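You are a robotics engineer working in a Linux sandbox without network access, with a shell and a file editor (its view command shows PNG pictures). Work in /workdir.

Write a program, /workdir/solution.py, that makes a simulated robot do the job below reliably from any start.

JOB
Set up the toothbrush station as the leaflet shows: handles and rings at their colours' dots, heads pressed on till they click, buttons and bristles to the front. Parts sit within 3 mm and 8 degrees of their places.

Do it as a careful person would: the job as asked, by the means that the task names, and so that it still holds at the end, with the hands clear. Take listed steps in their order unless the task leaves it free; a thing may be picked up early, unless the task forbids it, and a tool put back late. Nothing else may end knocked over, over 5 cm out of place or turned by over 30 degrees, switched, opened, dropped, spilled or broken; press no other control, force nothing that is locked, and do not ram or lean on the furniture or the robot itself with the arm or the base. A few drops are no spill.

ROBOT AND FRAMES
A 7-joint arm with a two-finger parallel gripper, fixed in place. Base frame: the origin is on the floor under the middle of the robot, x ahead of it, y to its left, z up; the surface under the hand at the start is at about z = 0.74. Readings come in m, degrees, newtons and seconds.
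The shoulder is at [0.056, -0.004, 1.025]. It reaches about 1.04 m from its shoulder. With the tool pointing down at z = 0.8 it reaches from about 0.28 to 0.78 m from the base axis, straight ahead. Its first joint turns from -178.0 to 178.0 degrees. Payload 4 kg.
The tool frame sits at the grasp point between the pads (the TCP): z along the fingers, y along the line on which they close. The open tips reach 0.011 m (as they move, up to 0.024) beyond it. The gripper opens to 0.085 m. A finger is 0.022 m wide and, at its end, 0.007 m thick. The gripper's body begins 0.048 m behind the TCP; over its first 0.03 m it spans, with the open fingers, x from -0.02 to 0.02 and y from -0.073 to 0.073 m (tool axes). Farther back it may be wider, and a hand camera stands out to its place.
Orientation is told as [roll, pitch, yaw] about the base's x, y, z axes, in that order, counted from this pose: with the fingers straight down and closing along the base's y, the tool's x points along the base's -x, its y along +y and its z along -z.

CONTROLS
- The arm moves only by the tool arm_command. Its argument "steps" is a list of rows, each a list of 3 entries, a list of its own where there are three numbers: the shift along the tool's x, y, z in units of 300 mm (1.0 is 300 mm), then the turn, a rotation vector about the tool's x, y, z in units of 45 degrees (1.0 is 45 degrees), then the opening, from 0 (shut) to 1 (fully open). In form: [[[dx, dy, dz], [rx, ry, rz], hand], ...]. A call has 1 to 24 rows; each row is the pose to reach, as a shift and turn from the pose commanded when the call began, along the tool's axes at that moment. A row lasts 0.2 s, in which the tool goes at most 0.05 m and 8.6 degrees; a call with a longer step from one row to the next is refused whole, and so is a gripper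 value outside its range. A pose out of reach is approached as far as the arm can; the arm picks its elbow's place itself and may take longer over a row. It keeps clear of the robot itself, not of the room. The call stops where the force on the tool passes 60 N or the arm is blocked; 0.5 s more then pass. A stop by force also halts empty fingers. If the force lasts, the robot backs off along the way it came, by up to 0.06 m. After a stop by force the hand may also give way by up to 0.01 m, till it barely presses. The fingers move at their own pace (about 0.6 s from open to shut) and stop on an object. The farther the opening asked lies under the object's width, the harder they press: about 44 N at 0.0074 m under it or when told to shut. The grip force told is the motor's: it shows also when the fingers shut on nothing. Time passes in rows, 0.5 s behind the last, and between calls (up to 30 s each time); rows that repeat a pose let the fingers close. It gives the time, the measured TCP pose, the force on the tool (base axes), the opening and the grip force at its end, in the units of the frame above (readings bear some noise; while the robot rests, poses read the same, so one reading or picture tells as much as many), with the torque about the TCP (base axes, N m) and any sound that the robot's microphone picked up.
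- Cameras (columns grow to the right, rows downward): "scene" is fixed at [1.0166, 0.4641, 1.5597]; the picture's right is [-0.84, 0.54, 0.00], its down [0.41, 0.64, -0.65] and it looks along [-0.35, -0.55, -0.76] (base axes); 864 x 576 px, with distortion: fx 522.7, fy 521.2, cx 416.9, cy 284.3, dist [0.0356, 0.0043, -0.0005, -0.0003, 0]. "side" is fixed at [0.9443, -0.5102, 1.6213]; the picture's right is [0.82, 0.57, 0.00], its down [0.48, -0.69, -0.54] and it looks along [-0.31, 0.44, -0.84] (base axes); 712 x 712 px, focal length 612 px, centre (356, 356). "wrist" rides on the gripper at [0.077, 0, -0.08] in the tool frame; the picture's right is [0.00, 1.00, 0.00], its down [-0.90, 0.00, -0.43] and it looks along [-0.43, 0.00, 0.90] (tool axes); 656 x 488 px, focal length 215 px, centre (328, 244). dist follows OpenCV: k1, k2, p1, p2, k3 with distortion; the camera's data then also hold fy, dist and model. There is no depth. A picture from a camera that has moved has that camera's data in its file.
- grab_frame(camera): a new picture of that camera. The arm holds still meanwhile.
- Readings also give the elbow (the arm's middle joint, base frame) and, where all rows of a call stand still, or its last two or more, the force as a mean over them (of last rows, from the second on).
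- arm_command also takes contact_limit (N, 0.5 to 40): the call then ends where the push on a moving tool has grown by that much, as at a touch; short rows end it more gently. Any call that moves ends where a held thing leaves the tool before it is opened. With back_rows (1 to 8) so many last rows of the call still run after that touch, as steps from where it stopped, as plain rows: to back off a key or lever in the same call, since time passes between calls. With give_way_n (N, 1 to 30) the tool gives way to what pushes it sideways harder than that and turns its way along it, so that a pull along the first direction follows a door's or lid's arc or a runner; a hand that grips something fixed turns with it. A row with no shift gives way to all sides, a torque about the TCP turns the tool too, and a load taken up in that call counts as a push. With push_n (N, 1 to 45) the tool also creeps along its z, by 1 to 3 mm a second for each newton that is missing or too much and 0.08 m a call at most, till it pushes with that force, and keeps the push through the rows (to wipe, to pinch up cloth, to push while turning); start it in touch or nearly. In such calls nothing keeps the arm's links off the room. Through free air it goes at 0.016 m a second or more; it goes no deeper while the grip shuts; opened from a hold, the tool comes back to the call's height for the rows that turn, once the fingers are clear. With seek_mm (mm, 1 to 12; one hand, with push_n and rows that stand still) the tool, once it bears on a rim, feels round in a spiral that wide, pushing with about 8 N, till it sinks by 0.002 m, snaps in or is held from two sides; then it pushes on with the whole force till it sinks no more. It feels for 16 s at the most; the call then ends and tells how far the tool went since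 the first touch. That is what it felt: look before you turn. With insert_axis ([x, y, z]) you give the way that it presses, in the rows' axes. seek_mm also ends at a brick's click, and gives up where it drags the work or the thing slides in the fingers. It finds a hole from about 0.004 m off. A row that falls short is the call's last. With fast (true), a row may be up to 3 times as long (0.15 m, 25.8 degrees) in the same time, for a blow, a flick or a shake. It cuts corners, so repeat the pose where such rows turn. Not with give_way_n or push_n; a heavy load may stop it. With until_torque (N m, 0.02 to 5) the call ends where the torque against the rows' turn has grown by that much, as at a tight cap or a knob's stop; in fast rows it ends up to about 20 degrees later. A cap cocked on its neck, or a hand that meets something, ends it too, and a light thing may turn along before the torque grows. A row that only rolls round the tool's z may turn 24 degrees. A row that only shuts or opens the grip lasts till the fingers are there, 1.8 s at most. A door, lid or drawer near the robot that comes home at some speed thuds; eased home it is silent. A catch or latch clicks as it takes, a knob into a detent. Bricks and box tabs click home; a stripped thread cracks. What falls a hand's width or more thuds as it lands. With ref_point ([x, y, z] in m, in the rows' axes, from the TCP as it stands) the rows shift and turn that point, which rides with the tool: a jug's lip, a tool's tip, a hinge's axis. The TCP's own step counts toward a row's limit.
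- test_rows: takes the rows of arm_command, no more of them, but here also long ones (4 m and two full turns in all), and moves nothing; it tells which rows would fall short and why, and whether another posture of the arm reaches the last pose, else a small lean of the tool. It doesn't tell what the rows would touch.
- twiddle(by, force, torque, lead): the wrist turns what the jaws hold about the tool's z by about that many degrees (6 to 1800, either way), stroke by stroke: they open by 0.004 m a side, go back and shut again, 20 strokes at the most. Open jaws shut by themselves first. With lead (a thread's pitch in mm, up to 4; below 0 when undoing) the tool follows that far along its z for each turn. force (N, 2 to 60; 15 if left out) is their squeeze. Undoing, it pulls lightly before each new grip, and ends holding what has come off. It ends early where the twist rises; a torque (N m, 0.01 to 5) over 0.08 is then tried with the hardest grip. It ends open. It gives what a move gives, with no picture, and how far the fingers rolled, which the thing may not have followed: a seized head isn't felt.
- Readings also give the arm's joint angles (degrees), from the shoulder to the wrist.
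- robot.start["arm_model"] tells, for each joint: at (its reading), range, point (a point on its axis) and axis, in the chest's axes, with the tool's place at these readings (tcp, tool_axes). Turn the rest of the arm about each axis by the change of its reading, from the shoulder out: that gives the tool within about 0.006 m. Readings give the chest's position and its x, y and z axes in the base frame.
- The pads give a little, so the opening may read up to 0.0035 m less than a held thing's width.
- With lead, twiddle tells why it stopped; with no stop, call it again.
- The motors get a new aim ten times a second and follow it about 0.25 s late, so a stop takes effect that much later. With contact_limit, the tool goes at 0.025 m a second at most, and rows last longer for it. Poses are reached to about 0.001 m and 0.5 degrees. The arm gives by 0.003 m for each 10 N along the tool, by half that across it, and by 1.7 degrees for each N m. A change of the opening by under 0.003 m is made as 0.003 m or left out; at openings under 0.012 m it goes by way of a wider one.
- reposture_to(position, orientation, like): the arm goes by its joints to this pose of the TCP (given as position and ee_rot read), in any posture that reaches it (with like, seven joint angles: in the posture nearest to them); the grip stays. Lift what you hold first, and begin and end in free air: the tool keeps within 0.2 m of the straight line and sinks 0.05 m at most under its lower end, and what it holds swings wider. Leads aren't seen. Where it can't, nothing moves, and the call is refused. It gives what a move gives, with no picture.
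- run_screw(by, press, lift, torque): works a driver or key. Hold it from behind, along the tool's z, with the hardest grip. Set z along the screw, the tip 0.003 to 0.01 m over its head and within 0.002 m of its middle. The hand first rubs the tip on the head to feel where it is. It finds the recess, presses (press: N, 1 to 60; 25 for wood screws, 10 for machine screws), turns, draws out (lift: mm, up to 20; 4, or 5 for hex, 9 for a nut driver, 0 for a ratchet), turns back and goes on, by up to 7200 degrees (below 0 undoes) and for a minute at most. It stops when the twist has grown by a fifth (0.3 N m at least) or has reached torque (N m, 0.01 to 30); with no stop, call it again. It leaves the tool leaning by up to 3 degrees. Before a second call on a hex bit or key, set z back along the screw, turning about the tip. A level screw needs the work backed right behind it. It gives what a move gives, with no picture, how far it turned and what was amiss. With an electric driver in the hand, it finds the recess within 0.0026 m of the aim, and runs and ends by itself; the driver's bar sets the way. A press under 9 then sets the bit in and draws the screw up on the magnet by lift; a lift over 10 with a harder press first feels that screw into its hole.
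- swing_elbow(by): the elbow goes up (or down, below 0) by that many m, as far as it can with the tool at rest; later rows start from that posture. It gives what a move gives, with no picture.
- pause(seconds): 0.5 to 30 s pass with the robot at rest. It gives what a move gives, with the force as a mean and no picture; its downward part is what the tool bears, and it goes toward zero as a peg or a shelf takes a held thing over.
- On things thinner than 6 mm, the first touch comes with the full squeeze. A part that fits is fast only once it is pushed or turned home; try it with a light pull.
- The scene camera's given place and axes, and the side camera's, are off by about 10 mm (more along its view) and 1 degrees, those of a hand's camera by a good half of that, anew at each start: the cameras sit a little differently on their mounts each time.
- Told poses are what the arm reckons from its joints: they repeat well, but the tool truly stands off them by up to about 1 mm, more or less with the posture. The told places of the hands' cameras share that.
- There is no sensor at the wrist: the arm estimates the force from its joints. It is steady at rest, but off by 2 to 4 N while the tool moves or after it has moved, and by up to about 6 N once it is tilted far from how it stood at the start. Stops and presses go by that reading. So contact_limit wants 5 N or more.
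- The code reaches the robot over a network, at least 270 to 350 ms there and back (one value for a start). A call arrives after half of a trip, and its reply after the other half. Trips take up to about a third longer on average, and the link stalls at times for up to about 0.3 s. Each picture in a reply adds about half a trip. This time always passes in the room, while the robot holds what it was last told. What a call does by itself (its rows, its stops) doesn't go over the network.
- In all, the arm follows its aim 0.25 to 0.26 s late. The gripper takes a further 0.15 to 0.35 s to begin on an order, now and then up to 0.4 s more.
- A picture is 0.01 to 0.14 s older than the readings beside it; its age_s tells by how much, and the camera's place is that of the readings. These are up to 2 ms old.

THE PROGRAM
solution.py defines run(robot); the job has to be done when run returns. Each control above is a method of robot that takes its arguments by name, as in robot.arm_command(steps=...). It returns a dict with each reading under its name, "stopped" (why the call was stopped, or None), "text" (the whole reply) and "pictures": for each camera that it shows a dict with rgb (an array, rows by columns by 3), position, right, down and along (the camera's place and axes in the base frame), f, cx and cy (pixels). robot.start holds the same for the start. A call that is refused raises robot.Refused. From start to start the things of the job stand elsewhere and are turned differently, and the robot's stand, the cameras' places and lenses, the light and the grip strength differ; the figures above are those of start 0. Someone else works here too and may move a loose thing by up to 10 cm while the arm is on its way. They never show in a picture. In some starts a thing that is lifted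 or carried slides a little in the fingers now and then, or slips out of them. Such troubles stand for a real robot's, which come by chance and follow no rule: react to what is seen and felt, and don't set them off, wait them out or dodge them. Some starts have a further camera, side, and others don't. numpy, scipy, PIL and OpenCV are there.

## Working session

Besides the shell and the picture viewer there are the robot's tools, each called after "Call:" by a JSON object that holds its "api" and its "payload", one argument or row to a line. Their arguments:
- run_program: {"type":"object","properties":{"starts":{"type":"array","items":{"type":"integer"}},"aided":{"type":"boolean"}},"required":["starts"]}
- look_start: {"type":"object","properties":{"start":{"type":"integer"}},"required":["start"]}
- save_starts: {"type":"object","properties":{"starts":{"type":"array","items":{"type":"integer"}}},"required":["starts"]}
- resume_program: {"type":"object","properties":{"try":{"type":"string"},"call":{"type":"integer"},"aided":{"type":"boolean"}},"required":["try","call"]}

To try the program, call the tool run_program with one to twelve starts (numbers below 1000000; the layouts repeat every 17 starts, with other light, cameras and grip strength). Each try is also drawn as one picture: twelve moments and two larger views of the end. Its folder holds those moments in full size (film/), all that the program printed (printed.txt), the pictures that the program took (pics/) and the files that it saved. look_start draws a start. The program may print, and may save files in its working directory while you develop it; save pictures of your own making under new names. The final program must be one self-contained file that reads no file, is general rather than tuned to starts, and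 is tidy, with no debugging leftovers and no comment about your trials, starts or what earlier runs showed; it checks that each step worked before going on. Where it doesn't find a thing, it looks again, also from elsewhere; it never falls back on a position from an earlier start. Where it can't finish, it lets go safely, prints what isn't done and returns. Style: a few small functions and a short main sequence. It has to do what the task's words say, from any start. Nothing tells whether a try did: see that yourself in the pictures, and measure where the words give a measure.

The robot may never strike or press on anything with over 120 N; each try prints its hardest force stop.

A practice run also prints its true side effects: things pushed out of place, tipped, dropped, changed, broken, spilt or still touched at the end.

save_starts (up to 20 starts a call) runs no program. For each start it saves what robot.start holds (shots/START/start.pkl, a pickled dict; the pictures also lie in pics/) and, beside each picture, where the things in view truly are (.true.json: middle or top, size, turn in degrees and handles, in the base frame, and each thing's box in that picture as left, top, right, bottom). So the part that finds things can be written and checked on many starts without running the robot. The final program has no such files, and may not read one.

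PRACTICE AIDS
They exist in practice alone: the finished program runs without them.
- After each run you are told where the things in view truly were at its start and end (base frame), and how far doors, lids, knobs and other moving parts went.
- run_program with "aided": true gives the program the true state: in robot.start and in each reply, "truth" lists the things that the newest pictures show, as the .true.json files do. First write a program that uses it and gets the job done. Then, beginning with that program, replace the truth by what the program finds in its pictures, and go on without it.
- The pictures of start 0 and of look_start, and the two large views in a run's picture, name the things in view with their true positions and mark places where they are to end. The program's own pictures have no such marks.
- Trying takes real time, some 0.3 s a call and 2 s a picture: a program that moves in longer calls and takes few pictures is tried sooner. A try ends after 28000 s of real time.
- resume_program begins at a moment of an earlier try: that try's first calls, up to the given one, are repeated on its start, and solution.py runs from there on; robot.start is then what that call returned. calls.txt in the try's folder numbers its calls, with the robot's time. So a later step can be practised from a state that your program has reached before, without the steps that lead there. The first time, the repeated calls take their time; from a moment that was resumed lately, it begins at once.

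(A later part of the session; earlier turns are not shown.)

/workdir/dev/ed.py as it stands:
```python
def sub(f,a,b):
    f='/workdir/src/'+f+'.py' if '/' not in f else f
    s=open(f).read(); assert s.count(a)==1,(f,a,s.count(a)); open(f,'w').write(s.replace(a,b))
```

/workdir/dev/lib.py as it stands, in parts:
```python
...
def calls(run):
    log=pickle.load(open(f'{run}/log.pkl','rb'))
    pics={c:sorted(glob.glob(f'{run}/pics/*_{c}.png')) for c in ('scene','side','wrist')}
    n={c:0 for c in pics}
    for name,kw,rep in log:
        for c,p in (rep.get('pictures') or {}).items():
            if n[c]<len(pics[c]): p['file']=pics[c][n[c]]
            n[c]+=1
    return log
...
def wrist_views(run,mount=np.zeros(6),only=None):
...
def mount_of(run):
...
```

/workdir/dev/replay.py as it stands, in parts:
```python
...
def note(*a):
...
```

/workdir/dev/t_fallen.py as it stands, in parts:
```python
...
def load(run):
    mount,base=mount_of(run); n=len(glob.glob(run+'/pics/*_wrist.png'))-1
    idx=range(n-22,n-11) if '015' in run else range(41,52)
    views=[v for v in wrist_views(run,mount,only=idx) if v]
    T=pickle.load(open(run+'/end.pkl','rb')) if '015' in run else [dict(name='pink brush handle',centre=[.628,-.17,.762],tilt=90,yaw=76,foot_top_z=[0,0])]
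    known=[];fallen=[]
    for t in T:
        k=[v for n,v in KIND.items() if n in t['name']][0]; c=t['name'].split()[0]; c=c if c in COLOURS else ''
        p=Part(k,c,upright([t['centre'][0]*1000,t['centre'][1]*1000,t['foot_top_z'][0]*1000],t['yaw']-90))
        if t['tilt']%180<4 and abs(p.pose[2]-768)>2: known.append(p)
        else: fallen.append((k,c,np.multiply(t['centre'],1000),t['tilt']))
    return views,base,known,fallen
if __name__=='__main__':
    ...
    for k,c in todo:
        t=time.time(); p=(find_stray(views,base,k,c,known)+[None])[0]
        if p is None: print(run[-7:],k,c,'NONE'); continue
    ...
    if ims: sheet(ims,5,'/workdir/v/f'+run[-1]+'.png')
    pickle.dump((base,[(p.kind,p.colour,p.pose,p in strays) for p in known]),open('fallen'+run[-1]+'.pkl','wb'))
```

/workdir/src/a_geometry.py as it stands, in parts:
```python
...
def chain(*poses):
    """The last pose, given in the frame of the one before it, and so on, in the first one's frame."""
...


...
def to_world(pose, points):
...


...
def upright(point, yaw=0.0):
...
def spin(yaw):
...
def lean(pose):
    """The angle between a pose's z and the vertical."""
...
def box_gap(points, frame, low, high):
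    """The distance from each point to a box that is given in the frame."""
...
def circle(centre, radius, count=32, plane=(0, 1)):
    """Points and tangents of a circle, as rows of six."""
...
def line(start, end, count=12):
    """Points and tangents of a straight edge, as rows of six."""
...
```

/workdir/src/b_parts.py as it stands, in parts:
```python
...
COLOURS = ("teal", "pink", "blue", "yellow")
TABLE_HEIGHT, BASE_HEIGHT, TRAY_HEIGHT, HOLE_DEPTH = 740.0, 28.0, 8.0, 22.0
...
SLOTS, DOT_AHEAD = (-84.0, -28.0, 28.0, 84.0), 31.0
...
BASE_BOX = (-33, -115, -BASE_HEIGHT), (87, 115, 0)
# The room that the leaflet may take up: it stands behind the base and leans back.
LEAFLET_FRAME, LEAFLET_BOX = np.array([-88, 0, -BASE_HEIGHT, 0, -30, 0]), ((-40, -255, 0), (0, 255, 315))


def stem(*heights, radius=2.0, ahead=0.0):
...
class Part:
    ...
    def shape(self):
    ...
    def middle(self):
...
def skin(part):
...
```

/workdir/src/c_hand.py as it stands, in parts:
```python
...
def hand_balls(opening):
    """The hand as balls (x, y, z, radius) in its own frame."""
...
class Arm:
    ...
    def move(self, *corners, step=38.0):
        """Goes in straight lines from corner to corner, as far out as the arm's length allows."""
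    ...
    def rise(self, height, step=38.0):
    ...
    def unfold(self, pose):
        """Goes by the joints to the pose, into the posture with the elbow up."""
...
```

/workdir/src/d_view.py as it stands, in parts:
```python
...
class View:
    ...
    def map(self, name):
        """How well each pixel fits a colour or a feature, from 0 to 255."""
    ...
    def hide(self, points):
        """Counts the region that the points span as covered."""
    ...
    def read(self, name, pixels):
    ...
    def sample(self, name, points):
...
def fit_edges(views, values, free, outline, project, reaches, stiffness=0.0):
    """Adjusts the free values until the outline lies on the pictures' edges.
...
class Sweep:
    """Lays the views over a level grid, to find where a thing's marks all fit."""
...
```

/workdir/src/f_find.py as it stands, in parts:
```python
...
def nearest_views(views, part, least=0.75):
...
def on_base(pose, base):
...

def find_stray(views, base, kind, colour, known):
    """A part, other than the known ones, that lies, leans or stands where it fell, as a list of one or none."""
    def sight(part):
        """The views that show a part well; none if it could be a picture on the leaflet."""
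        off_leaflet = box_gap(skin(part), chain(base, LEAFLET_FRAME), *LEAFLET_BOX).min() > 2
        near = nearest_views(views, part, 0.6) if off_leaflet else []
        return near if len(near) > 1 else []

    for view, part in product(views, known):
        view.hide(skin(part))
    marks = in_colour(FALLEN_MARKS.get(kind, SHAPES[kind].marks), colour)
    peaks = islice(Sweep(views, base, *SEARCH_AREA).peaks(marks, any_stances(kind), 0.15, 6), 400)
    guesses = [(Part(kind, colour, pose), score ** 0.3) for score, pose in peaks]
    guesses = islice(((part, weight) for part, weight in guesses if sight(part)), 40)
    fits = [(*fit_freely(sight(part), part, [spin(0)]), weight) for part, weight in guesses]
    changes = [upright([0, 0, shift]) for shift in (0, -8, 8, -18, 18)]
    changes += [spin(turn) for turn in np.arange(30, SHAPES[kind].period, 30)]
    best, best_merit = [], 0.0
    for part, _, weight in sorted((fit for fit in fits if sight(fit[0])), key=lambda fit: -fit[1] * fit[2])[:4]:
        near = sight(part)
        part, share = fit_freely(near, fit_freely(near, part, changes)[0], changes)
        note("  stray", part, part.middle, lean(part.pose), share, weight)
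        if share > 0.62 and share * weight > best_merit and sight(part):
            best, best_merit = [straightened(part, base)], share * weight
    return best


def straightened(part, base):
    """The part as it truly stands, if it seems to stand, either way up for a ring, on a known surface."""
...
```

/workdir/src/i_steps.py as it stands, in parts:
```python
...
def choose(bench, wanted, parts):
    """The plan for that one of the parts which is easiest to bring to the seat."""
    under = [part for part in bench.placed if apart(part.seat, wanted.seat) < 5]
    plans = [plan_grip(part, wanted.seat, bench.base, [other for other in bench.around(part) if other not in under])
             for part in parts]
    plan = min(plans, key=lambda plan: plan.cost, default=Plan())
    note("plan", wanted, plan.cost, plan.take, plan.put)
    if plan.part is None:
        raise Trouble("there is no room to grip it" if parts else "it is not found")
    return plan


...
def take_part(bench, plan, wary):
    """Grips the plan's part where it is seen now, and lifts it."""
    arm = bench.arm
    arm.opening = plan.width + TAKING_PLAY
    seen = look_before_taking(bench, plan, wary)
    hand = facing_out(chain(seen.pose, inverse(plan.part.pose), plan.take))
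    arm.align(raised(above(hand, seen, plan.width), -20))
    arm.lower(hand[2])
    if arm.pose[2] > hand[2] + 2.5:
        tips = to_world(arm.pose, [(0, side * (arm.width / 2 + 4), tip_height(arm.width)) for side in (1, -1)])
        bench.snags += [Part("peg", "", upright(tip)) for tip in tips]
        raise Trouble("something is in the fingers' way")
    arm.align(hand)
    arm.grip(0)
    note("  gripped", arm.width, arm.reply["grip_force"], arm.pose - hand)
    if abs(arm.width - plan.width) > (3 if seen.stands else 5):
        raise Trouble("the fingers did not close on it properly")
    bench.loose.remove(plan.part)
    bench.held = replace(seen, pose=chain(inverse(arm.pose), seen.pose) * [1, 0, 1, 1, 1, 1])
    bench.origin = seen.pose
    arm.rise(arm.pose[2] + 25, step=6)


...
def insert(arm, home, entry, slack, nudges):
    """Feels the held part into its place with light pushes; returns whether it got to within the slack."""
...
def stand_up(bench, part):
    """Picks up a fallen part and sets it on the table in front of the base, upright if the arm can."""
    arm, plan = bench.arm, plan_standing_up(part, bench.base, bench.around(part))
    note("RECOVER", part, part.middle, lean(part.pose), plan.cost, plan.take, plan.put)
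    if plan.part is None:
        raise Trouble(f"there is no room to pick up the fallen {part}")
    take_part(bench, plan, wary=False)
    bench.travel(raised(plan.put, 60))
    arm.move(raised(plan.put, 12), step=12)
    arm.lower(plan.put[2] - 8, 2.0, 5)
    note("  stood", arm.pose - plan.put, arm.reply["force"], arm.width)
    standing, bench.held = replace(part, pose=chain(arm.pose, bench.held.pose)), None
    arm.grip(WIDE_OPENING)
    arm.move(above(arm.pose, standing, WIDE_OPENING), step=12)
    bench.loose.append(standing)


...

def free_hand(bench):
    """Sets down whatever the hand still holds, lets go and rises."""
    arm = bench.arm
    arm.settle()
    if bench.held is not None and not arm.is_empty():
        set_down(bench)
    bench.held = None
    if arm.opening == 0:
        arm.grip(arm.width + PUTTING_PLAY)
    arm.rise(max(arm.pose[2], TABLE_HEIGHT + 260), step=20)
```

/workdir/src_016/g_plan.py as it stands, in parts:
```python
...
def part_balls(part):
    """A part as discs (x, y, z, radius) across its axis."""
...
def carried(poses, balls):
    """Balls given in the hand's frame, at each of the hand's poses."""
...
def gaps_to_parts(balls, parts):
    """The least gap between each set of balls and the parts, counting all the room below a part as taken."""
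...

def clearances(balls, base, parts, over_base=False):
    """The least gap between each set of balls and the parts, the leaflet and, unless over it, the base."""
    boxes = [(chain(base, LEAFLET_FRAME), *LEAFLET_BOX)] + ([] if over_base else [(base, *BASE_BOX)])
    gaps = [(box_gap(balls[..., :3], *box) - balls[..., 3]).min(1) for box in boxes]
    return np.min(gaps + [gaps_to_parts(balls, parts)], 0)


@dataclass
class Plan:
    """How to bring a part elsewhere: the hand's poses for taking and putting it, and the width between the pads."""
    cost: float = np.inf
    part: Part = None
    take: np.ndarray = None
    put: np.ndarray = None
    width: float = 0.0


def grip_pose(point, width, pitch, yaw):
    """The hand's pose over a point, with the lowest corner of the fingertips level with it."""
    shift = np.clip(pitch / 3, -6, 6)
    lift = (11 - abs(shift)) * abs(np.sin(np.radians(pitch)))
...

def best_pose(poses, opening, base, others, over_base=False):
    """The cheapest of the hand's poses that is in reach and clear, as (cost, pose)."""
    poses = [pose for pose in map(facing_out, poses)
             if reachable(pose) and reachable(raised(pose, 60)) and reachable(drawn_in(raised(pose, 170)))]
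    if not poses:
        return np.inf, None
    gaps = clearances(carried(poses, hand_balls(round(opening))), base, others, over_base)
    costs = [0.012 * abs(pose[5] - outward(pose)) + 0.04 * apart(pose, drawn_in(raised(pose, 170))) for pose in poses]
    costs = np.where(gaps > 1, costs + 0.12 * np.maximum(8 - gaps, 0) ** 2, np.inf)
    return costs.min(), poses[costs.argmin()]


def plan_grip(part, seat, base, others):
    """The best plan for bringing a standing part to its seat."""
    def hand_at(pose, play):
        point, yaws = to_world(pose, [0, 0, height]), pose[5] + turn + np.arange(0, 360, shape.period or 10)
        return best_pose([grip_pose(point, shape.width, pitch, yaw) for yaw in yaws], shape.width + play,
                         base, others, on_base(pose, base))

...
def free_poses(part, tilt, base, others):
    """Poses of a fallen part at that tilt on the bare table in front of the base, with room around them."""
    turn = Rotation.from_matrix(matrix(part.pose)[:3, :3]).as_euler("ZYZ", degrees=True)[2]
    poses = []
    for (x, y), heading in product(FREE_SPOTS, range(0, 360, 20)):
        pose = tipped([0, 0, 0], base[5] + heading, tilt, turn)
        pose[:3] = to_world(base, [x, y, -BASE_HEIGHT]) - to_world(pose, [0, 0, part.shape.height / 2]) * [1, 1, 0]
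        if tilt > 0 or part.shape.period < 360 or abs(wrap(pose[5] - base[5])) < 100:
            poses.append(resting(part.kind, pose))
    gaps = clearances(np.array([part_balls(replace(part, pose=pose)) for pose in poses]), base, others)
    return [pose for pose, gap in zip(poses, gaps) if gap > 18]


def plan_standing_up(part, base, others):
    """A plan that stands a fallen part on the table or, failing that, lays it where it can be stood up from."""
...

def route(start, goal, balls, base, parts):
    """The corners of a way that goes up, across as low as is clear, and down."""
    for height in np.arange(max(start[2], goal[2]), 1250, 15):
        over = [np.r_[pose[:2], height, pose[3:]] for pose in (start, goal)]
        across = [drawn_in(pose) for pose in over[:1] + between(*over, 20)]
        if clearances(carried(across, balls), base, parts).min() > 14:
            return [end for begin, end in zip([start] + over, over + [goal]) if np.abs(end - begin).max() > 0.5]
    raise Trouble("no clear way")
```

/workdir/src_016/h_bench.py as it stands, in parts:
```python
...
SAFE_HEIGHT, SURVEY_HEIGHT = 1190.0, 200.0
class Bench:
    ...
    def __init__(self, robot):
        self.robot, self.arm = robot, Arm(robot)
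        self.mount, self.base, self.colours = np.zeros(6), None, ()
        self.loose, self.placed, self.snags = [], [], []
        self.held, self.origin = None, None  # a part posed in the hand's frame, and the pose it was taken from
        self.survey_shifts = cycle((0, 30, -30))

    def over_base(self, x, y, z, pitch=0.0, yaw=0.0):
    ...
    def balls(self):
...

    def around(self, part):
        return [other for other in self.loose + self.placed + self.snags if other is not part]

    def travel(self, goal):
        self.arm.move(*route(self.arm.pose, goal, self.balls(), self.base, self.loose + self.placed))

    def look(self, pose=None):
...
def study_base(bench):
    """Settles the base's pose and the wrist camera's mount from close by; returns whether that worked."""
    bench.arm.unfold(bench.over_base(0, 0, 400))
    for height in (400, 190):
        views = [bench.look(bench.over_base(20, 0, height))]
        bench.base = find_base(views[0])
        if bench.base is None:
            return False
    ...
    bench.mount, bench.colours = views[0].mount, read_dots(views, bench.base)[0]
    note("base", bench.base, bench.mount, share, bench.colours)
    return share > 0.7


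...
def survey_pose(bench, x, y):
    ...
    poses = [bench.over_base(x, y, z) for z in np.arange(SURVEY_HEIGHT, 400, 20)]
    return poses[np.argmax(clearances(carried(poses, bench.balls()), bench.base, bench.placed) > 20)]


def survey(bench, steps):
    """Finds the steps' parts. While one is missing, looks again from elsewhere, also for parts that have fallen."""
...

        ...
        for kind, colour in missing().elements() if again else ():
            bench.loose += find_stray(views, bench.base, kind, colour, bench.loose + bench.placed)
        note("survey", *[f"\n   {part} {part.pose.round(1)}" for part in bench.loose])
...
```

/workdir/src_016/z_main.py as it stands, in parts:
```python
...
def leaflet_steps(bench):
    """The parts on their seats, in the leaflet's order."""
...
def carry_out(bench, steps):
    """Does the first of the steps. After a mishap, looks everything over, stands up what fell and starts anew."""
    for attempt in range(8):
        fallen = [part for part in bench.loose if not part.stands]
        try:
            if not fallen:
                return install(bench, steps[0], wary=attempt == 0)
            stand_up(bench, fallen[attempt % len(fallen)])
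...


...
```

View /workdir/v/a.png

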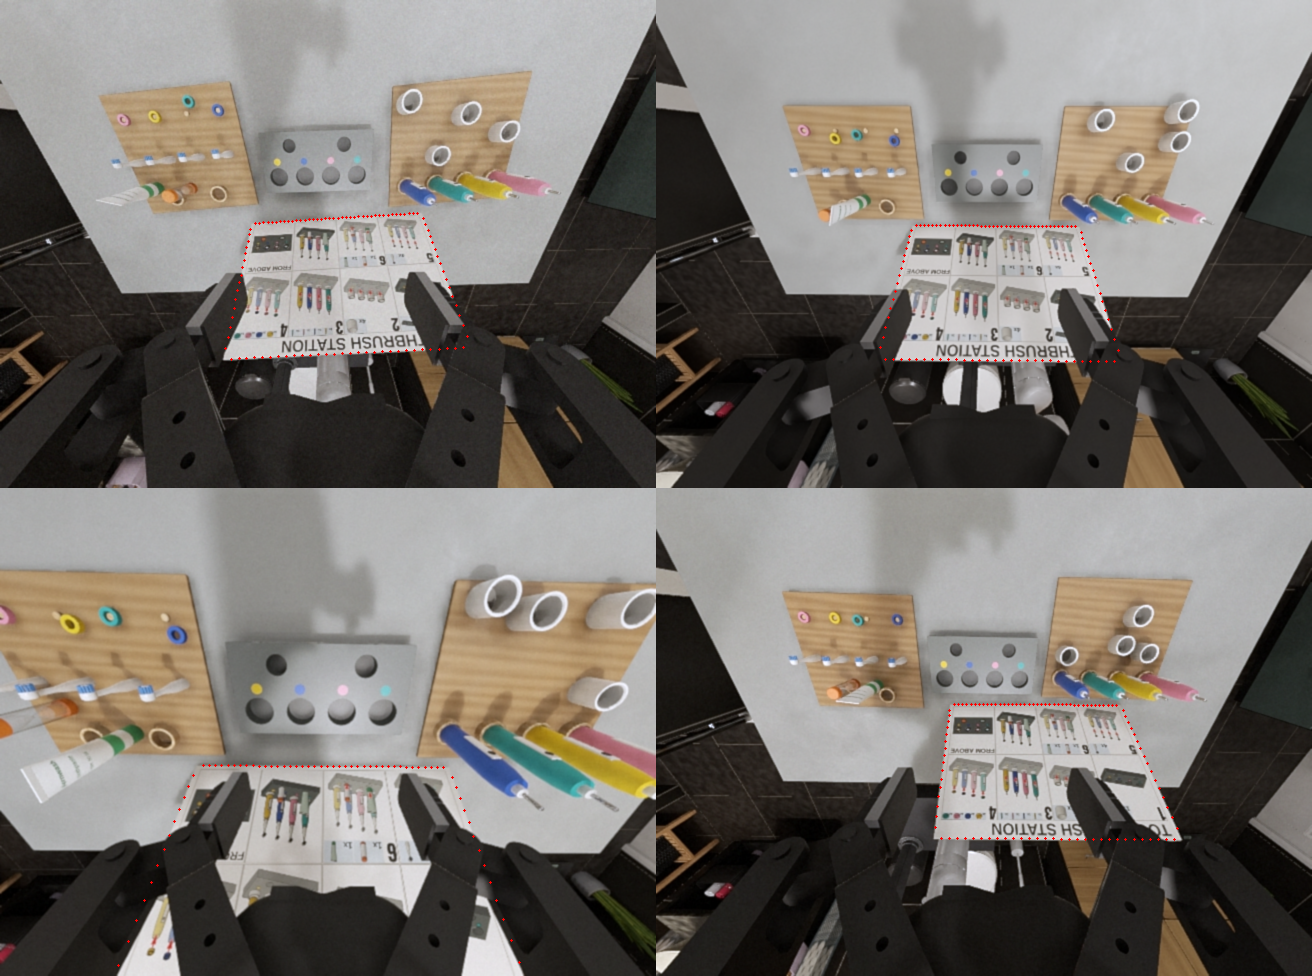

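```bash
cd /workdir; python3 - <<'E'
import sys; sys.path.insert(0,'dev')
from ed import sub
sub('b_parts','''# The room that the leaflet may take up: it stands behind the base and leans back.
LEAFLET_FRAME, LEAFLET_BOX = np.array([-88, 0, -BASE_HEIGHT, 0, -30, 0]), ((-40, -255, 0), (0, 255, 315))
''','''# The leaflet, an A3 sheet, leans back behind the base. Its frame is in the middle of its lower edge.
LEAFLET_STANCE, LEAFLET_HALF_WIDTH = np.array([0, 0, -22.6, 0, -29.6, 0]), 210
LEAFLET_BOX = (-300, -213, -10), (2, 213, 302)
''')
open('src/e_base.py','a').write('''def find_leaflet(views, base):
    """The leaflet's pose, and the share of its edges found."""
    def project(values, view, points):
        return view.project(to_world(values, points))

    corners = [(0, side * LEAFLET_HALF_WIDTH, height) for side, height in ((-1, 170), (-1, 0), (1, 0), (1, 170))]
    edges = [line(start, end, 24) for start, end in zip(corners, corners[1:])]
    marks = [("edges", True, edge[:, :3]) for edge in edges]
    stances = [LEAFLET_STANCE + spin(turn) for turn in range(-8, 9)]
    peaks = islice(Sweep(views, base, (-280, -40), (-460, 460)).peaks(marks, stances, 0, 8), 8)
    fits = [fit_edges(views, pose, (0, 1, 5), lambda *_: np.vstack(edges), project, (4, 3, 2, 1.5)) for _, pose in peaks]
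    return max(fits, key=lambda fit: fit[1], default=(None, 0.0))


''')
sub('g_plan','''def clearances(balls, base, parts, over_base=False):
    """The least gap between each set of balls and the parts, the leaflet and, unless over it, the base."""
    boxes = [(chain(base, LEAFLET_FRAME), *LEAFLET_BOX)] + ([] if over_base else [(base, *BASE_BOX)])
    gaps = [(box_gap(balls[..., :3], *box) - balls[..., 3]).min(1) for box in boxes]
    return np.min(gaps + [gaps_to_parts(balls, parts)], 0)
''','''@dataclass
class Room:
    """What the hand has to keep clear of."""
    base: np.ndarray
    leaflet: np.ndarray
    parts: list

    def gaps(self, balls, over_base=False):
        """The least gap between each set of balls and the parts, the leaflet and, unless over it, the base."""
        boxes = [(self.leaflet, *LEAFLET_BOX)] + ([] if over_base else [(self.base, *BASE_BOX)])
        gaps = [(box_gap(balls[..., :3], *box) - balls[..., 3]).min(1) for box in boxes]
        return np.min(gaps + [gaps_to_parts(balls, self.parts)], 0)
''')
s=open('src/g_plan.py').read()
s=s.replace('''clearances(carried(poses, hand_balls(round(opening))), base, others, over_base)''','room.gaps(carried(poses, hand_balls(round(opening))), over_base)')
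s=s.replace('''clearances(np.array([part_balls(replace(part, pose=pose)) for pose in poses]), base, others)''','room.gaps(np.array([part_balls(replace(part, pose=pose)) for pose in poses]))')
s=s.replace('clearances(carried(across, balls), base, parts)','room.gaps(carried(across, balls))').replace('balls, base, parts):','balls, room):')
s=s.replace('''        return best_pose([grip_pose(point, shape.width, pitch, yaw) for yaw in yaws], shape.width + play,
                         base, others, on_base(pose, base))''','''        poses = [grip_pose(point, shape.width, pitch, yaw) for yaw in yaws]
        return best_pose(poses, shape.width + play, room, on_base(pose, room.base))''')
s=s.replace('base, others','room').replace('base[5]','room.base[5]').replace('to_world(base,','to_world(room.base,')
open('src/g_plan.py','w').write(s)
sub('h_bench','''        self.mount, self.base, self.colours = np.zeros(6), None, ()
''','''        self.mount, self.base, self.leaflet, self.colours = np.zeros(6), None, None, ()
''')
sub('h_bench','''    def around(self, part):
        return [other for other in self.loose + self.placed + self.snags if other is not part]

    def travel(self, goal):
        self.arm.move(*route(self.arm.pose, goal, self.balls(), self.base, self.loose + self.placed))
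''','''    def room(self, *without):
        parts = [part for part in self.loose + self.placed + self.snags if part not in without]
        return Room(self.base, self.leaflet, parts)

    def travel(self, goal):
        self.arm.move(*route(self.arm.pose, goal, self.balls(), self.room()))

    def start_over(self):
        """Rises, and brings the arm high over the base in its working posture."""
        self.arm.rise(SAFE_HEIGHT)
        self.arm.unfold(self.over_base(0, 0, 400))
''')
sub('h_bench','''    """Settles the base's pose and the wrist camera's mount from close by; returns whether that worked."""
    bench.arm.unfold(bench.over_base(0, 0, 400))
''','''    """Settles the poses of base, leaflet and wrist camera from close by; returns whether that worked."""
    bench.leaflet = chain(bench.base, upright([-80, 0, 0]), LEAFLET_STANCE)
    bench.start_over()
''')
sub('h_bench','''    note("base", bench.base, bench.mount, share, bench.colours)
    return share > 0.7
''','''    bench.leaflet, leaflet_share = find_leaflet(views, bench.base)
    note("base", bench.base, bench.mount, share, bench.colours, bench.leaflet, leaflet_share)
    return share > 0.7 and leaflet_share > 0.6
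''')
sub('h_bench','clearances(carried(poses, bench.balls()), bench.base, bench.placed)','bench.room().gaps(carried(poses, bench.balls()))')
sub('h_bench','find_stray(views, bench.base, kind, colour, bench.loose + bench.placed)','find_stray(views, bench.room(), kind, colour)')
sub('i_steps','''    plans = [plan_grip(part, wanted.seat, bench.base, [other for other in bench.around(part) if other not in under])
             for part in parts]
''','''    plans = [plan_grip(part, wanted.seat, bench.room(part, *under)) for part in parts]
''')
sub('i_steps','plan_standing_up(part, bench.base, bench.around(part))','plan_standing_up(part, bench.room(part))')
sub('i_steps','(3 if seen.stands else 5)','(3 if seen.stands else 7)')
sub('z_main','''        fallen = [part for part in bench.loose if not part.stands]
        try:
            if not fallen:
''','''        try:
            if attempt:
                free_hand(bench)
                bench.start_over()
                survey(bench, steps)
            fallen = [part for part in bench.loose if not part.stands]
            if not fallen:
''')
sub('z_main','''            free_hand(bench)
        survey(bench, steps)
''','')
sub('z_main','range(8)','range(9)')
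sub('f_find','''def find_stray(views, base, kind, colour, known):
    """A part, other than the known ones, that lies, leans or stands where it fell, as a list of one or none."""
    def sight(part):
        """The views that show a part well; none if it could be a picture on the leaflet."""
        off_leaflet = box_gap(skin(part), chain(base, LEAFLET_FRAME), *LEAFLET_BOX).min() > 2
        near = nearest_views(views, part, 0.6) if off_leaflet else []
        return near if len(near) > 1 else []

    for view, part in product(views, known):
        view.hide(skin(part))
''','''def likeness(views, part, marks):
    """How well a part's marks show where they should, from 0 to 1."""
    score = 1.0
    for name, wanted, points in marks:
        shown, fits = np.array([[view.sample(key, to_world(part.pose, points)) for view in views] for key in ("open", name)])
        score *= (shown * (fits if wanted else 1 - fits)).sum() / (shown.sum() + 0.01)
    return score


def find_stray(views, room, kind, colour):
    """A part, other than the room's, that lies, leans or stands where it fell, as a list of one or none."""
    def sight(part):
        """The views that show a part well; none if it is a picture on the leaflet, or cannot be where it seems."""
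        possible = box_gap(part.middle, room.leaflet, *LEAFLET_BOX) > 1 and skin(part)[:, 2].min() > table - 4
        near = nearest_views(views, part, 0.6) if possible else []
        return near if len(near) > 1 else []

    base, table = room.base, room.base[2] - BASE_HEIGHT
    dots = [to_world(base, circle((DOT_AHEAD, y, 0), 7)[:, :3]) for y in SLOTS]
    for view, points in product(views, [skin(part) for part in room.parts] + dots):
        view.hide(points)
''')
sub('f_find','''    for part, _, weight in sorted(''','''    for part, _, _ in sorted(''')
sub('f_find','''        note("  stray", part, part.middle, lean(part.pose), share, weight)
        if share > 0.62 and share * weight > best_merit and sight(part):
            best, best_merit = [straightened(part, base)], share * weight
''','''        merit = share * likeness(near, part, marks) ** 0.3
        note("  stray", part, part.middle, lean(part.pose), share, merit)
        if share > 0.55 and merit > best_merit and sight(part):
            best, best_merit = [straightened(part, base)], merit
''')
E
tail -25 src/e_base.py | head -12 | cat -A | cut -c1-60 | tail -6; sed -n '/^def best_pose/,$p' src/g_plan.py | grep -n 'room' | cut -c1-170
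cat > dev/mkset.py <<'E'
# test set for the stray search: (run, last pic, kind, colour, true middle or None)
from lib import *
import re
def parse(run,p):
    txt=open(run+'/log.txt').read().split('\n'); i=[k for k,l in enumerate(txt) if re.match(rf'c\d+ p{p} survey',l)][-1]
    loose=[]
    for l in txt[i+1:]:
        m=re.match(r'   (\w+) ?(\w*) \[(.*)\]',l)
        if not m: break
        k,c=(m[2],m[1]) if m[2] else (m[1],'')
        loose.append(Part(k,c,np.array(m[3].split(),float)))
    return loose,sum(' check ' in l for l in txt[:i])
def load(run,p,kind,colour,true):
    run='/workdir/runs/'+run; mount,base=mount_of(run)
    cal=[v for v in wrist_views(run,mount,only=range(1,9)) if v]; leaflet=find_leaflet(cal,base)[0]
    views=[v for v in wrist_views(run,mount,only=range(p-11,p)) if v]
    loose,n=parse(run,p)
    class B: pass
    b=B(); b.base=base; b.colours=COLOURS
    loose=[q for q in loose if q.name!=(kind,colour) or (kind in('cup','head') and q.stands and not on_base(q.pose,base))]
    return views,Room(base,leaflet,loose+leaflet_steps(b)[:n])
CASES=[('017_start0',p,'ring','yellow',None) for p in (112,134,156,178,200)]+[('017_start0',276,'timer','',(627.6,93,778)),('017_start0',299,'timer','',(744,-25,752)),
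 ('017_start3',75,'handle','blue',(555,-166,831)),('017_start3',98,'handle','pink',(703,-157,762)),('017_start3',141,'handle','yellow',(544,63,752)),
 ('017_start5',47,'cup','',(546,-110,777)),('017_start5',69,'cup','',(546,-110,777)),('017_start8',79,'handle','blue',(495,43,753)),('017_start8',90,'handle','blue',(495,43,753)),
 ('017_start12',79,'handle','blue',(306,-399,754)),('017_start12',90,'handle','blue',(306,-399,754)),
 ('017_start9',91,'ring','pink',(671,508,758)),('017_start9',114,'ring','pink',(697,55,750)),('017_start9',125,'ring','pink',(697,55,750)),('017_start9',148,'ring','pink',(697,55,750)),
 ('017_start9',238,'tube','',(573,424,763)),('017_start9',261,'tube','',(684,130,750)),('017_start9',284,'tube','',(684,130,750))]
if __name__=='__main__':
    import lib
    for i in map(int,sys.argv[1:]):
        run,p,kind,colour,true=CASES[i]; out=[]
        lib.note=lambda *a: out.append(f'{a[2].round()} {a[3]:.0f} s{a[4]:.2f} m{a[5]:.2f}')
        views,room=load(*CASES[i]); r=find_stray(views,room,kind,colour)
        print(i,run[4:],p,kind,'->',(r[0].middle.round(),'err',true and round(np.linalg.norm(r[0].middle-true))) if r else None,'|',' | '.join(out),flush=True)
        pickle.dump((room.base,room.leaflet,[(q.kind,q.colour,q.pose) for q in room.parts],[(q.kind,q.colour,q.pose) for q in r]),open(f'case{i}.pkl','wb'))
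E
cd dev; (python3 mkset.py $(seq 0 2 22) > o1.txt 2>&1 &  python3 mkset.py $(seq 1 2 22) > o2.txt 2>&1; wait); sort -n o1.txt o2.txt | sed 's/array//; s/\.\([] ]\)/\1/g; s/  */ /g'
```

```text
    for view in views:$
        view.set_mount(values[:6])$
    return values[6:], share$
$
$
def find_leaflet(views, base):$
1:def best_pose(poses, opening, room, over_base=False):
7:    gaps = room.gaps(carried(poses, hand_balls(round(opening))), over_base)
13:def plan_grip(part, seat, room):
18:        return best_pose(poses, shape.width + play, room, on_base(pose, room.base))
37:def plan_tip(part, goals, room):
44:        cost, take = best_pose([hand], width + TAKING_PLAY, room)
49:            put_cost, put = best_pose(puts, WIDE_OPENING, room)
55:def free_poses(part, tilt, room):
56:    """Poses of a fallen part at that tilt on the bare table in front of the base, with room around them."""
60:        pose = tipped([0, 0, 0], room.base[5] + heading, tilt, turn)
61:        pose[:3] = to_world(room.base, [x, y, -BASE_HEIGHT]) - to_world(pose, [0, 0, part.shape.height / 2]) * [1, 1, 0]
62:        if tilt > 0 or part.shape.period < 360 or abs(wrap(pose[5] - room.base[5])) < 100:
64:    gaps = room.gaps(np.array([part_balls(replace(part, pose=pose)) for pose in poses]))
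68:def plan_standing_up(part, room):
71:        return plan_tip(fallen, free_poses(fallen, 0, room), room)
76:    plans = [(plan_tip(part, [pose], room), pose) for pose in free_poses(part, 89, room)]
81:def route(start, goal, balls, room):
86:        if room.gaps(carried(across, balls)).min() > 14:
0 start0 112 ring -> None | [596 456 753] 91 s0.51 m0.26 | [446 386 773] 90 s0.55 m0.00 | [452 389 793] 80 s0.59 m0.00 | [ 688 -594 800] 70 s0.44 m0.23
1 start0 134 ring -> None | [534 -30 766] 124 s0.51 m0.27 | [ 498 -309 778] 89 s0.49 m0.29 | [538 -21 785] 169 s0.44 m0.26 | [498 -57 759] 90 s0.56 m0.00
2 start0 156 ring -> None | [409 568 743] 54 s0.46 m0.26 | [ 429 -659 745] 90 s0.38 m0.09 | [ 431 -453 764] 51 s0.49 m0.28 | [ 427 -662 742] 87 s0.36 m0.09
3 start0 178 ring -> None | [ 413 -547 761] 124 s0.39 m0.00 | [ 485 -383 770] 106 s0.49 m0.25 | [ 429 -550 773] 113 s0.39 m0.21 | [ 465 -400 737] 140 s0.49 m0.24
4 start0 200 ring -> None | [ 436 -470 754] 55 s0.48 m0.28 | [ 432 -462 771] 82 s0.47 m0.26 | [ 487 -618 781] 87 s0.49 m0.20 | [ 462 -457 739] 54 s0.57 m0.33
5 start0 276 timer -> None | 
6 start0 299 timer -> None | 
7 start3 75 handle -> None | [515 440 766] 96 s0.42 m0.00 | [526 465 772] 117 s0.43 m0.20 | [ 467 -281 811] 170 s0.35 m0.15 | [ 471 -276 844] 15 s0.35 m0.16
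8 start3 98 handle -> None | [808 499 764] 89 s0.54 m0.37 | [752 463 830] 134 s0.43 m0.22 | [808 499 764] 89 s0.52 m0.35 | [752 464 829] 143 s0.37 m0.20
9 start3 141 handle -> None | [510 475 783] 119 s0.39 m0.14 | [510 475 784] 119 s0.39 m0.14 | [510 479 781] 61 s0.42 m0.00 | [487 478 751] 108 s0.41 m0.20
10 start5 47 cup -> (([ 546., -109., 776]), 'err', 1) | [ 546 -109 776] 37 s0.83 m0.77 | [ 546 -109 776] 37 s0.82 m0.76 | [ 546 -109 777] 37 s0.82 m0.76 | [ 546 -109 776] 37 s0.82 m0.76
11 start5 69 cup -> (([ 546., -109., 776]), 'err', 1) | [ 546 -109 776] 36 s0.88 m0.84 | [ 546 -109 776] 36 s0.88 m0.84 | [ 546 -109 776] 36 s0.87 m0.83 | [ 546 -109 776] 36 s0.89 m0.84
12 start8 79 handle -> None | [470 344 815] 46 s0.49 m0.30 | [471 352 819] 44 s0.42 m0.20 | [488 347 786] 104 s0.33 m0.04 | [459 360 773] 85 s0.34 m0.19
13 start8 90 handle -> (([479., 414., 753]), 'err', 371) | [479 414 753] 94 s0.57 m0.36 | [473 424 745] 105 s0.56 m0.29 | [500 373 764] 102 s0.42 m0.20 | [488 367 763] 114 s0.45 m0.19
14 start12 79 handle -> None | [ 122 -536 802] 43 s0.42 m0.30 | [ 115 -533 794] 136 s0.44 m0.25 | [ 158 -571 855] 44 s0.43 m0.28 | [ 141 -570 842] 44 s0.43 m0.29
15 start12 90 handle -> None | [ 147 -542 801] 37 s0.49 m0.34 | [ 140 -523 798] 41 s0.40 m0.28 | [ 181 -575 855] 44 s0.44 m0.25 | [ 158 -533 819] 47 s0.40 m0.26
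16 start9 91 ring -> None | [474 459 761] 113 s0.76 m0.00 | [478 472 755] 69 s0.73 m0.00 | [419 485 776] 141 s0.45 m0.00 | [451 478 766] 107 s0.54 m0.23
17 start9 114 ring -> None | [500 705 744] 139 s0.46 m0.27 | [498 696 750] 147 s0.48 m0.27 | [504 682 776] 130 s0.45 m0.24 | [ 471 -489 774] 105 s0.42 m0.00
18 start9 125 ring -> None | [ 411 -433 757] 71 s0.50 m0.24 | [491 690 794] 85 s0.45 m0.00 | [ 412 -414 768] 143 s0.50 m0.11 | [ 411 -434 760] 112 s0.53 m0.23
19 start9 148 ring -> None | [383 672 770] 70 s0.41 m0.00 | [443 458 753] 125 s0.41 m0.21 | [575 -74 724] 62 s0.44 m0.07 | [360 675 772] 92 s0.44 m0.00
20 start9 238 tube -> None | 
21 start9 261 tube -> None | 
22 start9 284 tube -> None | 
```

```bash
cd /workdir; for s in 3 12 5; do ls runs/017_start$s/pics/*wrist.png | sed 's/.*\///; s/_.*//' | sort -n | tr '\n' ' ' | cut -c1-100; ls runs/017_start$s/pics/*wrist.png | sed 's/.*\///; s/_.*//' | sort -n | tail -2 | tr '\n' ' '; ls runs/017_start$s/pics/*wrist.png | wc -l; done; sed -i "s#pics={c:sorted(glob.glob(f'{run}/pics/\*_{c}.png'))#pics={c:sorted(glob.glob(f'{run}/pics/*_{c}.png'),key=lambda f:int(f.split('/')[-1].split('_')[0]))#" dev/lib.py; grep -n "pics={c" dev/lib.py | cut -c1-150
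```

```text
000 005 009 011 014 016 019 023 027 030 035 039 043 045 049 052 055 057 061 063 065 069 081 084 090 
1007 1009 296
000 005 009 011 014 017 019 023 027 030 035 039 041 044 046 049 051 055 058 061 063 067 094 096 099 
1000 1002 329
000 006 010 012 015 017 021 025 029 032 037 041 043 047 049 052 054 056 059 063 065 069 088 090 101 
598 600 202
10:    pics={c:sorted(glob.glob(f'{run}/pics/*_{c}.png'),key=lambda f:int(f.split('/')[-1].split('_')[0])) for c in ('scene','side','wrist')}
```

```bash
cd /workdir/dev; cat > runset.sh <<'E'
(python3 mkset.py $(seq 0 2 22) > o1.txt 2>&1 &  python3 mkset.py $(seq 1 2 22) > o2.txt 2>&1; wait); sort -n o1.txt o2.txt | sed 's/array//; s/\.\([], ]\)/\1/g; s/  */ /g'
E
bash runset.sh
```

```text
0 start0 112 ring -> None | [561 186 770] 113 s0.71 m0.00 | [621 34 773] 92 s0.39 m0.12 | [544 182 732] 142 s0.62 m0.34 | [572 25 756] 101 s0.00 m0.00
1 start0 134 ring -> (([573, 156, 759]), 'err', None) | [623 71 775] 100 s0.30 m0.04 | [561 203 769] 110 s0.58 m0.05 | [638 30 784] 118 s0.60 m0.00 | [573 156 759] 161 s0.62 m0.20
2 start0 156 ring -> None | [595 74 766] 124 s0.75 m0.00
3 start0 178 ring -> (([577, 154, 755]), 'err', None) | [577 154 755] 129 s0.87 m0.15 | [633 26 774] 48 s0.35 m0.00 | [615 43 760] 127 s0.74 m0.24 | [581 69 756] 140 s0.27 m0.00
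4 start0 200 ring -> (([614, 40, 766]), 'err', None) | [626 77 760] 118 s0.61 m0.00 | [614 40 766] 98 s0.56 m0.17 | [568 154 752] 150 s0.41 m0.12 | [616 84 789] 134 s0.53 m0.00
5 start0 276 timer -> (([627, 93, 778]), 'err', 0) | [628 93 778] 60 s0.71 m0.53 | [627 93 778] 60 s0.71 m0.53 | [627 93 778] 119 s0.70 m0.40 | [628 93 778] 60 s0.70 m0.52
6 start0 299 timer -> (([744, -24, 752]), 'err', 1) | [744 -24 752] 90 s0.73 m0.61 | [744 -24 752] 90 s0.73 m0.61 | [744 -24 752] 90 s0.74 m0.62
7 start3 75 handle -> (([ 556, -166, 831]), 'err', 1) | [ 555 -166 830] 12 s0.82 m0.77 | [ 555 -166 830] 12 s0.82 m0.77 | [ 556 -166 831] 12 s0.83 m0.78 | [ 556 -166 831] 12 s0.83 m0.78
8 start3 98 handle -> (([ 703, -157, 761]), 'err', 1) | [ 703 -157 761] 92 s0.71 m0.66 | [ 703 -157 761] 92 s0.71 m0.66 | [ 690 -182 763] 84 s0.52 m0.48 | [ 690 -182 763] 84 s0.53 m0.49
9 start3 141 handle -> (([545, 62, 753]), 'err', 2) | [545 62 753] 91 s0.65 m0.60 | [545 62 753] 91 s0.65 m0.57 | [545 61 753] 91 s0.62 m0.56 | [545 61 753] 91 s0.63 m0.58
10 start5 47 cup -> (([ 546, -109, 776]), 'err', 1) | [ 546 -109 776] 37 s0.83 m0.77 | [ 546 -109 776] 37 s0.82 m0.76 | [ 546 -109 777] 37 s0.82 m0.76 | [ 546 -109 776] 37 s0.82 m0.76
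11 start5 69 cup -> (([ 546, -109, 776]), 'err', 1) | [ 546 -109 776] 36 s0.88 m0.84 | [ 546 -109 776] 36 s0.88 m0.84 | [ 546 -109 776] 36 s0.87 m0.83 | [ 546 -109 776] 36 s0.89 m0.84
12 start8 79 handle -> (([496, 43, 755]), 'err', 2) | [496 43 755] 90 s0.86 m0.82 | [496 43 755] 90 s0.86 m0.82 | [496 43 755] 90 s0.86 m0.82 | [496 43 755] 90 s0.86 m0.82
13 start8 90 handle -> (([496, 42, 754]), 'err', 2) | [496 42 754] 91 s0.86 m0.81 | [496 42 754] 91 s0.86 m0.81 | [496 42 754] 91 s0.86 m0.81 | [496 42 754] 91 s0.86 m0.80
14 start12 79 handle -> (([ 306, -399, 755]), 'err', 1) | [ 306 -399 755] 91 s0.81 m0.78 | [ 306 -399 755] 91 s0.82 m0.75 | [ 306 -399 755] 91 s0.81 m0.78 | [ 306 -399 755] 91 s0.81 m0.74
15 start12 90 handle -> (([ 306, -400, 756]), 'err', 2) | [ 306 -400 756] 92 s0.92 m0.89 | [ 306 -400 756] 92 s0.92 m0.88 | [ 306 -400 756] 92 s0.92 m0.88 | [ 306 -400 756] 92 s0.92 m0.87
16 start9 91 ring -> None | [562 90 731] 127 s0.33 m0.09 | [671 509 759] 105 s0.64 m0.00 | [669 508 758] 89 s0.77 m0.00 | [665 506 762] 154 s0.49 m0.16
17 start9 114 ring -> None | [573 91 758] 134 s0.45 m0.11 | [697 55 750] 91 s0.57 m0.00 | [574 94 766] 47 s0.55 m0.00 | [697 58 749] 109 s0.61 m0.00
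18 start9 125 ring -> None | [568 99 772] 88 s0.53 m0.29 | [566 100 772] 106 s0.47 m0.27 | [509 105 757] 88 s0.89 m0.00 | [695 60 751] 55 s0.45 m0.28
19 start9 148 ring -> None | [556 97 761] 105 s0.47 m0.00 | [697 55 749] 92 s0.59 m0.00 | [572 92 761] 46 s0.53 m0.00 | [696 53 751] 109 s0.45 m0.04
20 start9 238 tube -> (([573, 424, 763]), 'err', 1) | [573 424 763] 87 s0.96 m0.91 | [573 424 763] 87 s0.96 m0.91 | [573 424 763] 87 s0.96 m0.91 | [573 424 763] 87 s0.96 m0.91
21 start9 261 tube -> (([686, 130, 752]), 'err', 3) | [686 130 752] 95 s0.74 m0.68 | [686 130 752] 95 s0.74 m0.68 | [686 130 752] 95 s0.74 m0.68 | [656 86 753] 85 s0.49 m0.14
22 start9 284 tube -> (([685, 129, 751]), 'err', 2) | [685 129 751] 95 s0.77 m0.71 | [685 129 751] 95 s0.78 m0.72 | [685 129 751] 95 s0.77 m0.71 | [654 85 755] 83 s0.51 m0.16
```

```bash
cd /workdir; python3 - <<'E'
import sys; sys.path.insert(0,'dev')
from ed import sub
sub('b_parts','''# A fallen head may hide its bristles, and only the sand tells a fallen timer's foot from its top.
FALLEN_MARKS = {
''','''# A fallen ring may hide its bore and a head its bristles; only the sand tells a fallen timer's foot from its top.
FALLEN_MARKS = {
    "ring": (("own", True, stem(2, 6, radius=7.5)), ("own", False, stem(4, radius=15)),
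             ("own", False, stem(-7, 15, radius=7))),
''')
sub('d_view','''        pixels = np.clip(self.project(points), -3000, 3000).astype(np.int32)
        cv2.fillConvexPoly(self.map("open"), cv2.convexHull(pixels), 0)
''','''        hull = cv2.convexHull(np.clip(self.project(points), -3000, 3000).round().astype(np.int32))
        cv2.fillConvexPoly(self.map("open"), hull, 0)
        cv2.polylines(self.map("open"), [hull], True, 0, 3)
''')
sub('f_find','best, best_merit = [], 0.0','best, best_merit = [], 0.42')
sub('f_find','share > 0.55 and merit','share > 0.5 and merit')
E
cd dev; (python3 mkset.py 0 2 4 16 18 9 > o1.txt 2>&1 &  python3 mkset.py 1 3 17 19 5 10 > o2.txt 2>&1; wait); sort -n o1.txt o2.txt | sed 's/array//; s/\.\([], ]\)/\1/g; s/  */ /g'
python3 - <<'E'
s=open('t_fallen.py').read()
s=s.replace("return views,base,known,fallen","cal=[v for v in wrist_views(run,mount,only=range(1,9)) if v]; global leaflet; leaflet=find_leaflet(cal,base)[0]\n    return views,base,known,fallen").replace("find_stray(views,base,k,c,known)","find_stray(views,Room(base,leaflet,known),k,c)").replace("pickle.dump((base,","pickle.dump((base,leaflet,")
open('t_fallen.py','w').write(s)
E
```

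```text
0 start0 112 ring -> None | 
1 start0 134 ring -> None | [568 202 759] 157 s0.57 m0.03
2 start0 156 ring -> None | 
3 start0 178 ring -> None | 
4 start0 200 ring -> None | 
5 start0 276 timer -> (([627, 93, 778]), 'err', 0) | [628 93 778] 60 s0.68 m0.49 | [628 93 778] 60 s0.68 m0.49 | [627 93 778] 119 s0.73 m0.52 | [628 93 778] 60 s0.66 m0.48
9 start3 141 handle -> (([544, 62, 753]), 'err', 2) | [544 62 753] 91 s0.68 m0.62 | [544 61 752] 91 s0.63 m0.60 | [552 1 769] 75 s0.43 m0.36 | [544 22 753] 88 s0.50 m0.44
10 start5 47 cup -> (([ 546, -109, 776]), 'err', 1) | [ 546 -109 776] 36 s0.83 m0.77 | [ 546 -109 776] 37 s0.82 m0.77 | [ 546 -109 776] 37 s0.82 m0.77 | [ 546 -109 776] 37 s0.82 m0.78
16 start9 91 ring -> (([669, 508, 758]), 'err', 2) | [669 508 758] 89 s0.77 m0.64 | [669 508 758] 89 s0.77 m0.64 | [671 509 759] 105 s0.62 m0.52 | [671 508 759] 78 s0.63 m0.51
17 start9 114 ring -> (([697, 59, 748]), 'err', 4) | [697 59 748] 110 s0.60 m0.47 | [696 55 749] 89 s0.55 m0.45 | [697 55 750] 91 s0.55 m0.44 | [693 58 742] 92 s0.44 m0.30
18 start9 125 ring -> (([696, 56, 748]), 'err', 2) | [696 56 748] 89 s0.67 m0.55 | [696 56 748] 89 s0.66 m0.54 | [697 57 748] 90 s0.51 m0.41 | [690 59 748] 87 s0.42 m0.30
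19 start9 148 ring -> (([697, 55, 749]), 'err', 1) | [697 55 749] 92 s0.59 m0.49 | [697 55 749] 88 s0.56 m0.46 | [698 61 745] 80 s0.43 m0.29 | [697 55 749] 88 s0.57 m0.46
```

```bash
cd /workdir/dev; (timeout 560 python3 t_fallen.py ../runs/015_start0 ../runs/013_start106 > o1.txt 2>&1 &  timeout 560 python3 t_fallen.py ../runs/015_start4 ../runs/015_start7 > o2.txt 2>&1; wait); cat o1.txt o2.txt | sed 's/  */ /g'
```

```text
_start0 handle pink [ 586. -442. 827.] 35 err (3, 1) 21 s
_start0 handle blue [ 609. -191. 829.] 25 err (0, -1) 21 s
_start0 tube [636. -33. 779.] 94 err (1, -1) 18 s
_start0 head [603. 294. 761.] 82 err (279, 4) 22 s
_start0 head [ 498. -103. 772.] 39 err (159, -39) 21 s
tart106 handle pink [ 629. -170. 762.] 90 err (1, 0) 20 s
_start4 cup [543. 41. 775.] 41 err (0, 2) 12 s
_start4 handle pink [ 445. -279. 764.] 101 err (3, -2) 20 s
_start4 handle blue [474. 9. 754.] 91 err (2, 0) 21 s
_start4 ring blue [590. 167. 771.] 0 err (1, 0) 7 s
_start4 tube [578. 115. 831.] 0 err (1, 0) 16 s
_start4 timer [529. 200. 775.] 67 err (0, -1) 9 s
_start4 head [473. 92. 778.] 53 err None 20 s
_start7 handle pink [ 650. -314. 760.] 90 err (1, -2) 20 s
_start7 cup [594. -3. 777.] 48 err (2, 1) 11 s
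_start7 handle blue [ 510. -118. 755.] 89 err (2, -2) 21 s
_start7 ring blue [644. 72. 774.] 34 err (4, 34) 8 s
_start7 tube [ 737. -128. 752.] 90 err (1, -1) 18 s
_start7 timer [580. 80. 781.] 90 err (1, 0) 9 s
_start7 head [ 499. -121. 779.] 137 err (247, 68) 24 s
_start7 head NONE
_start7 head NONE
```

```bash
cd /workdir; python3 - <<'E'
import cv2,numpy as np
a=cv2.imread('v/f0.png'); b=cv2.imread('v/f4.png'); c=cv2.imread('v/f7.png')
cv2.imwrite('v/a.png',np.hstack([a[:280,840:1400],b[280:560,280:560],c[280:560,280:560]]))
E
```

```text
(no output)
```

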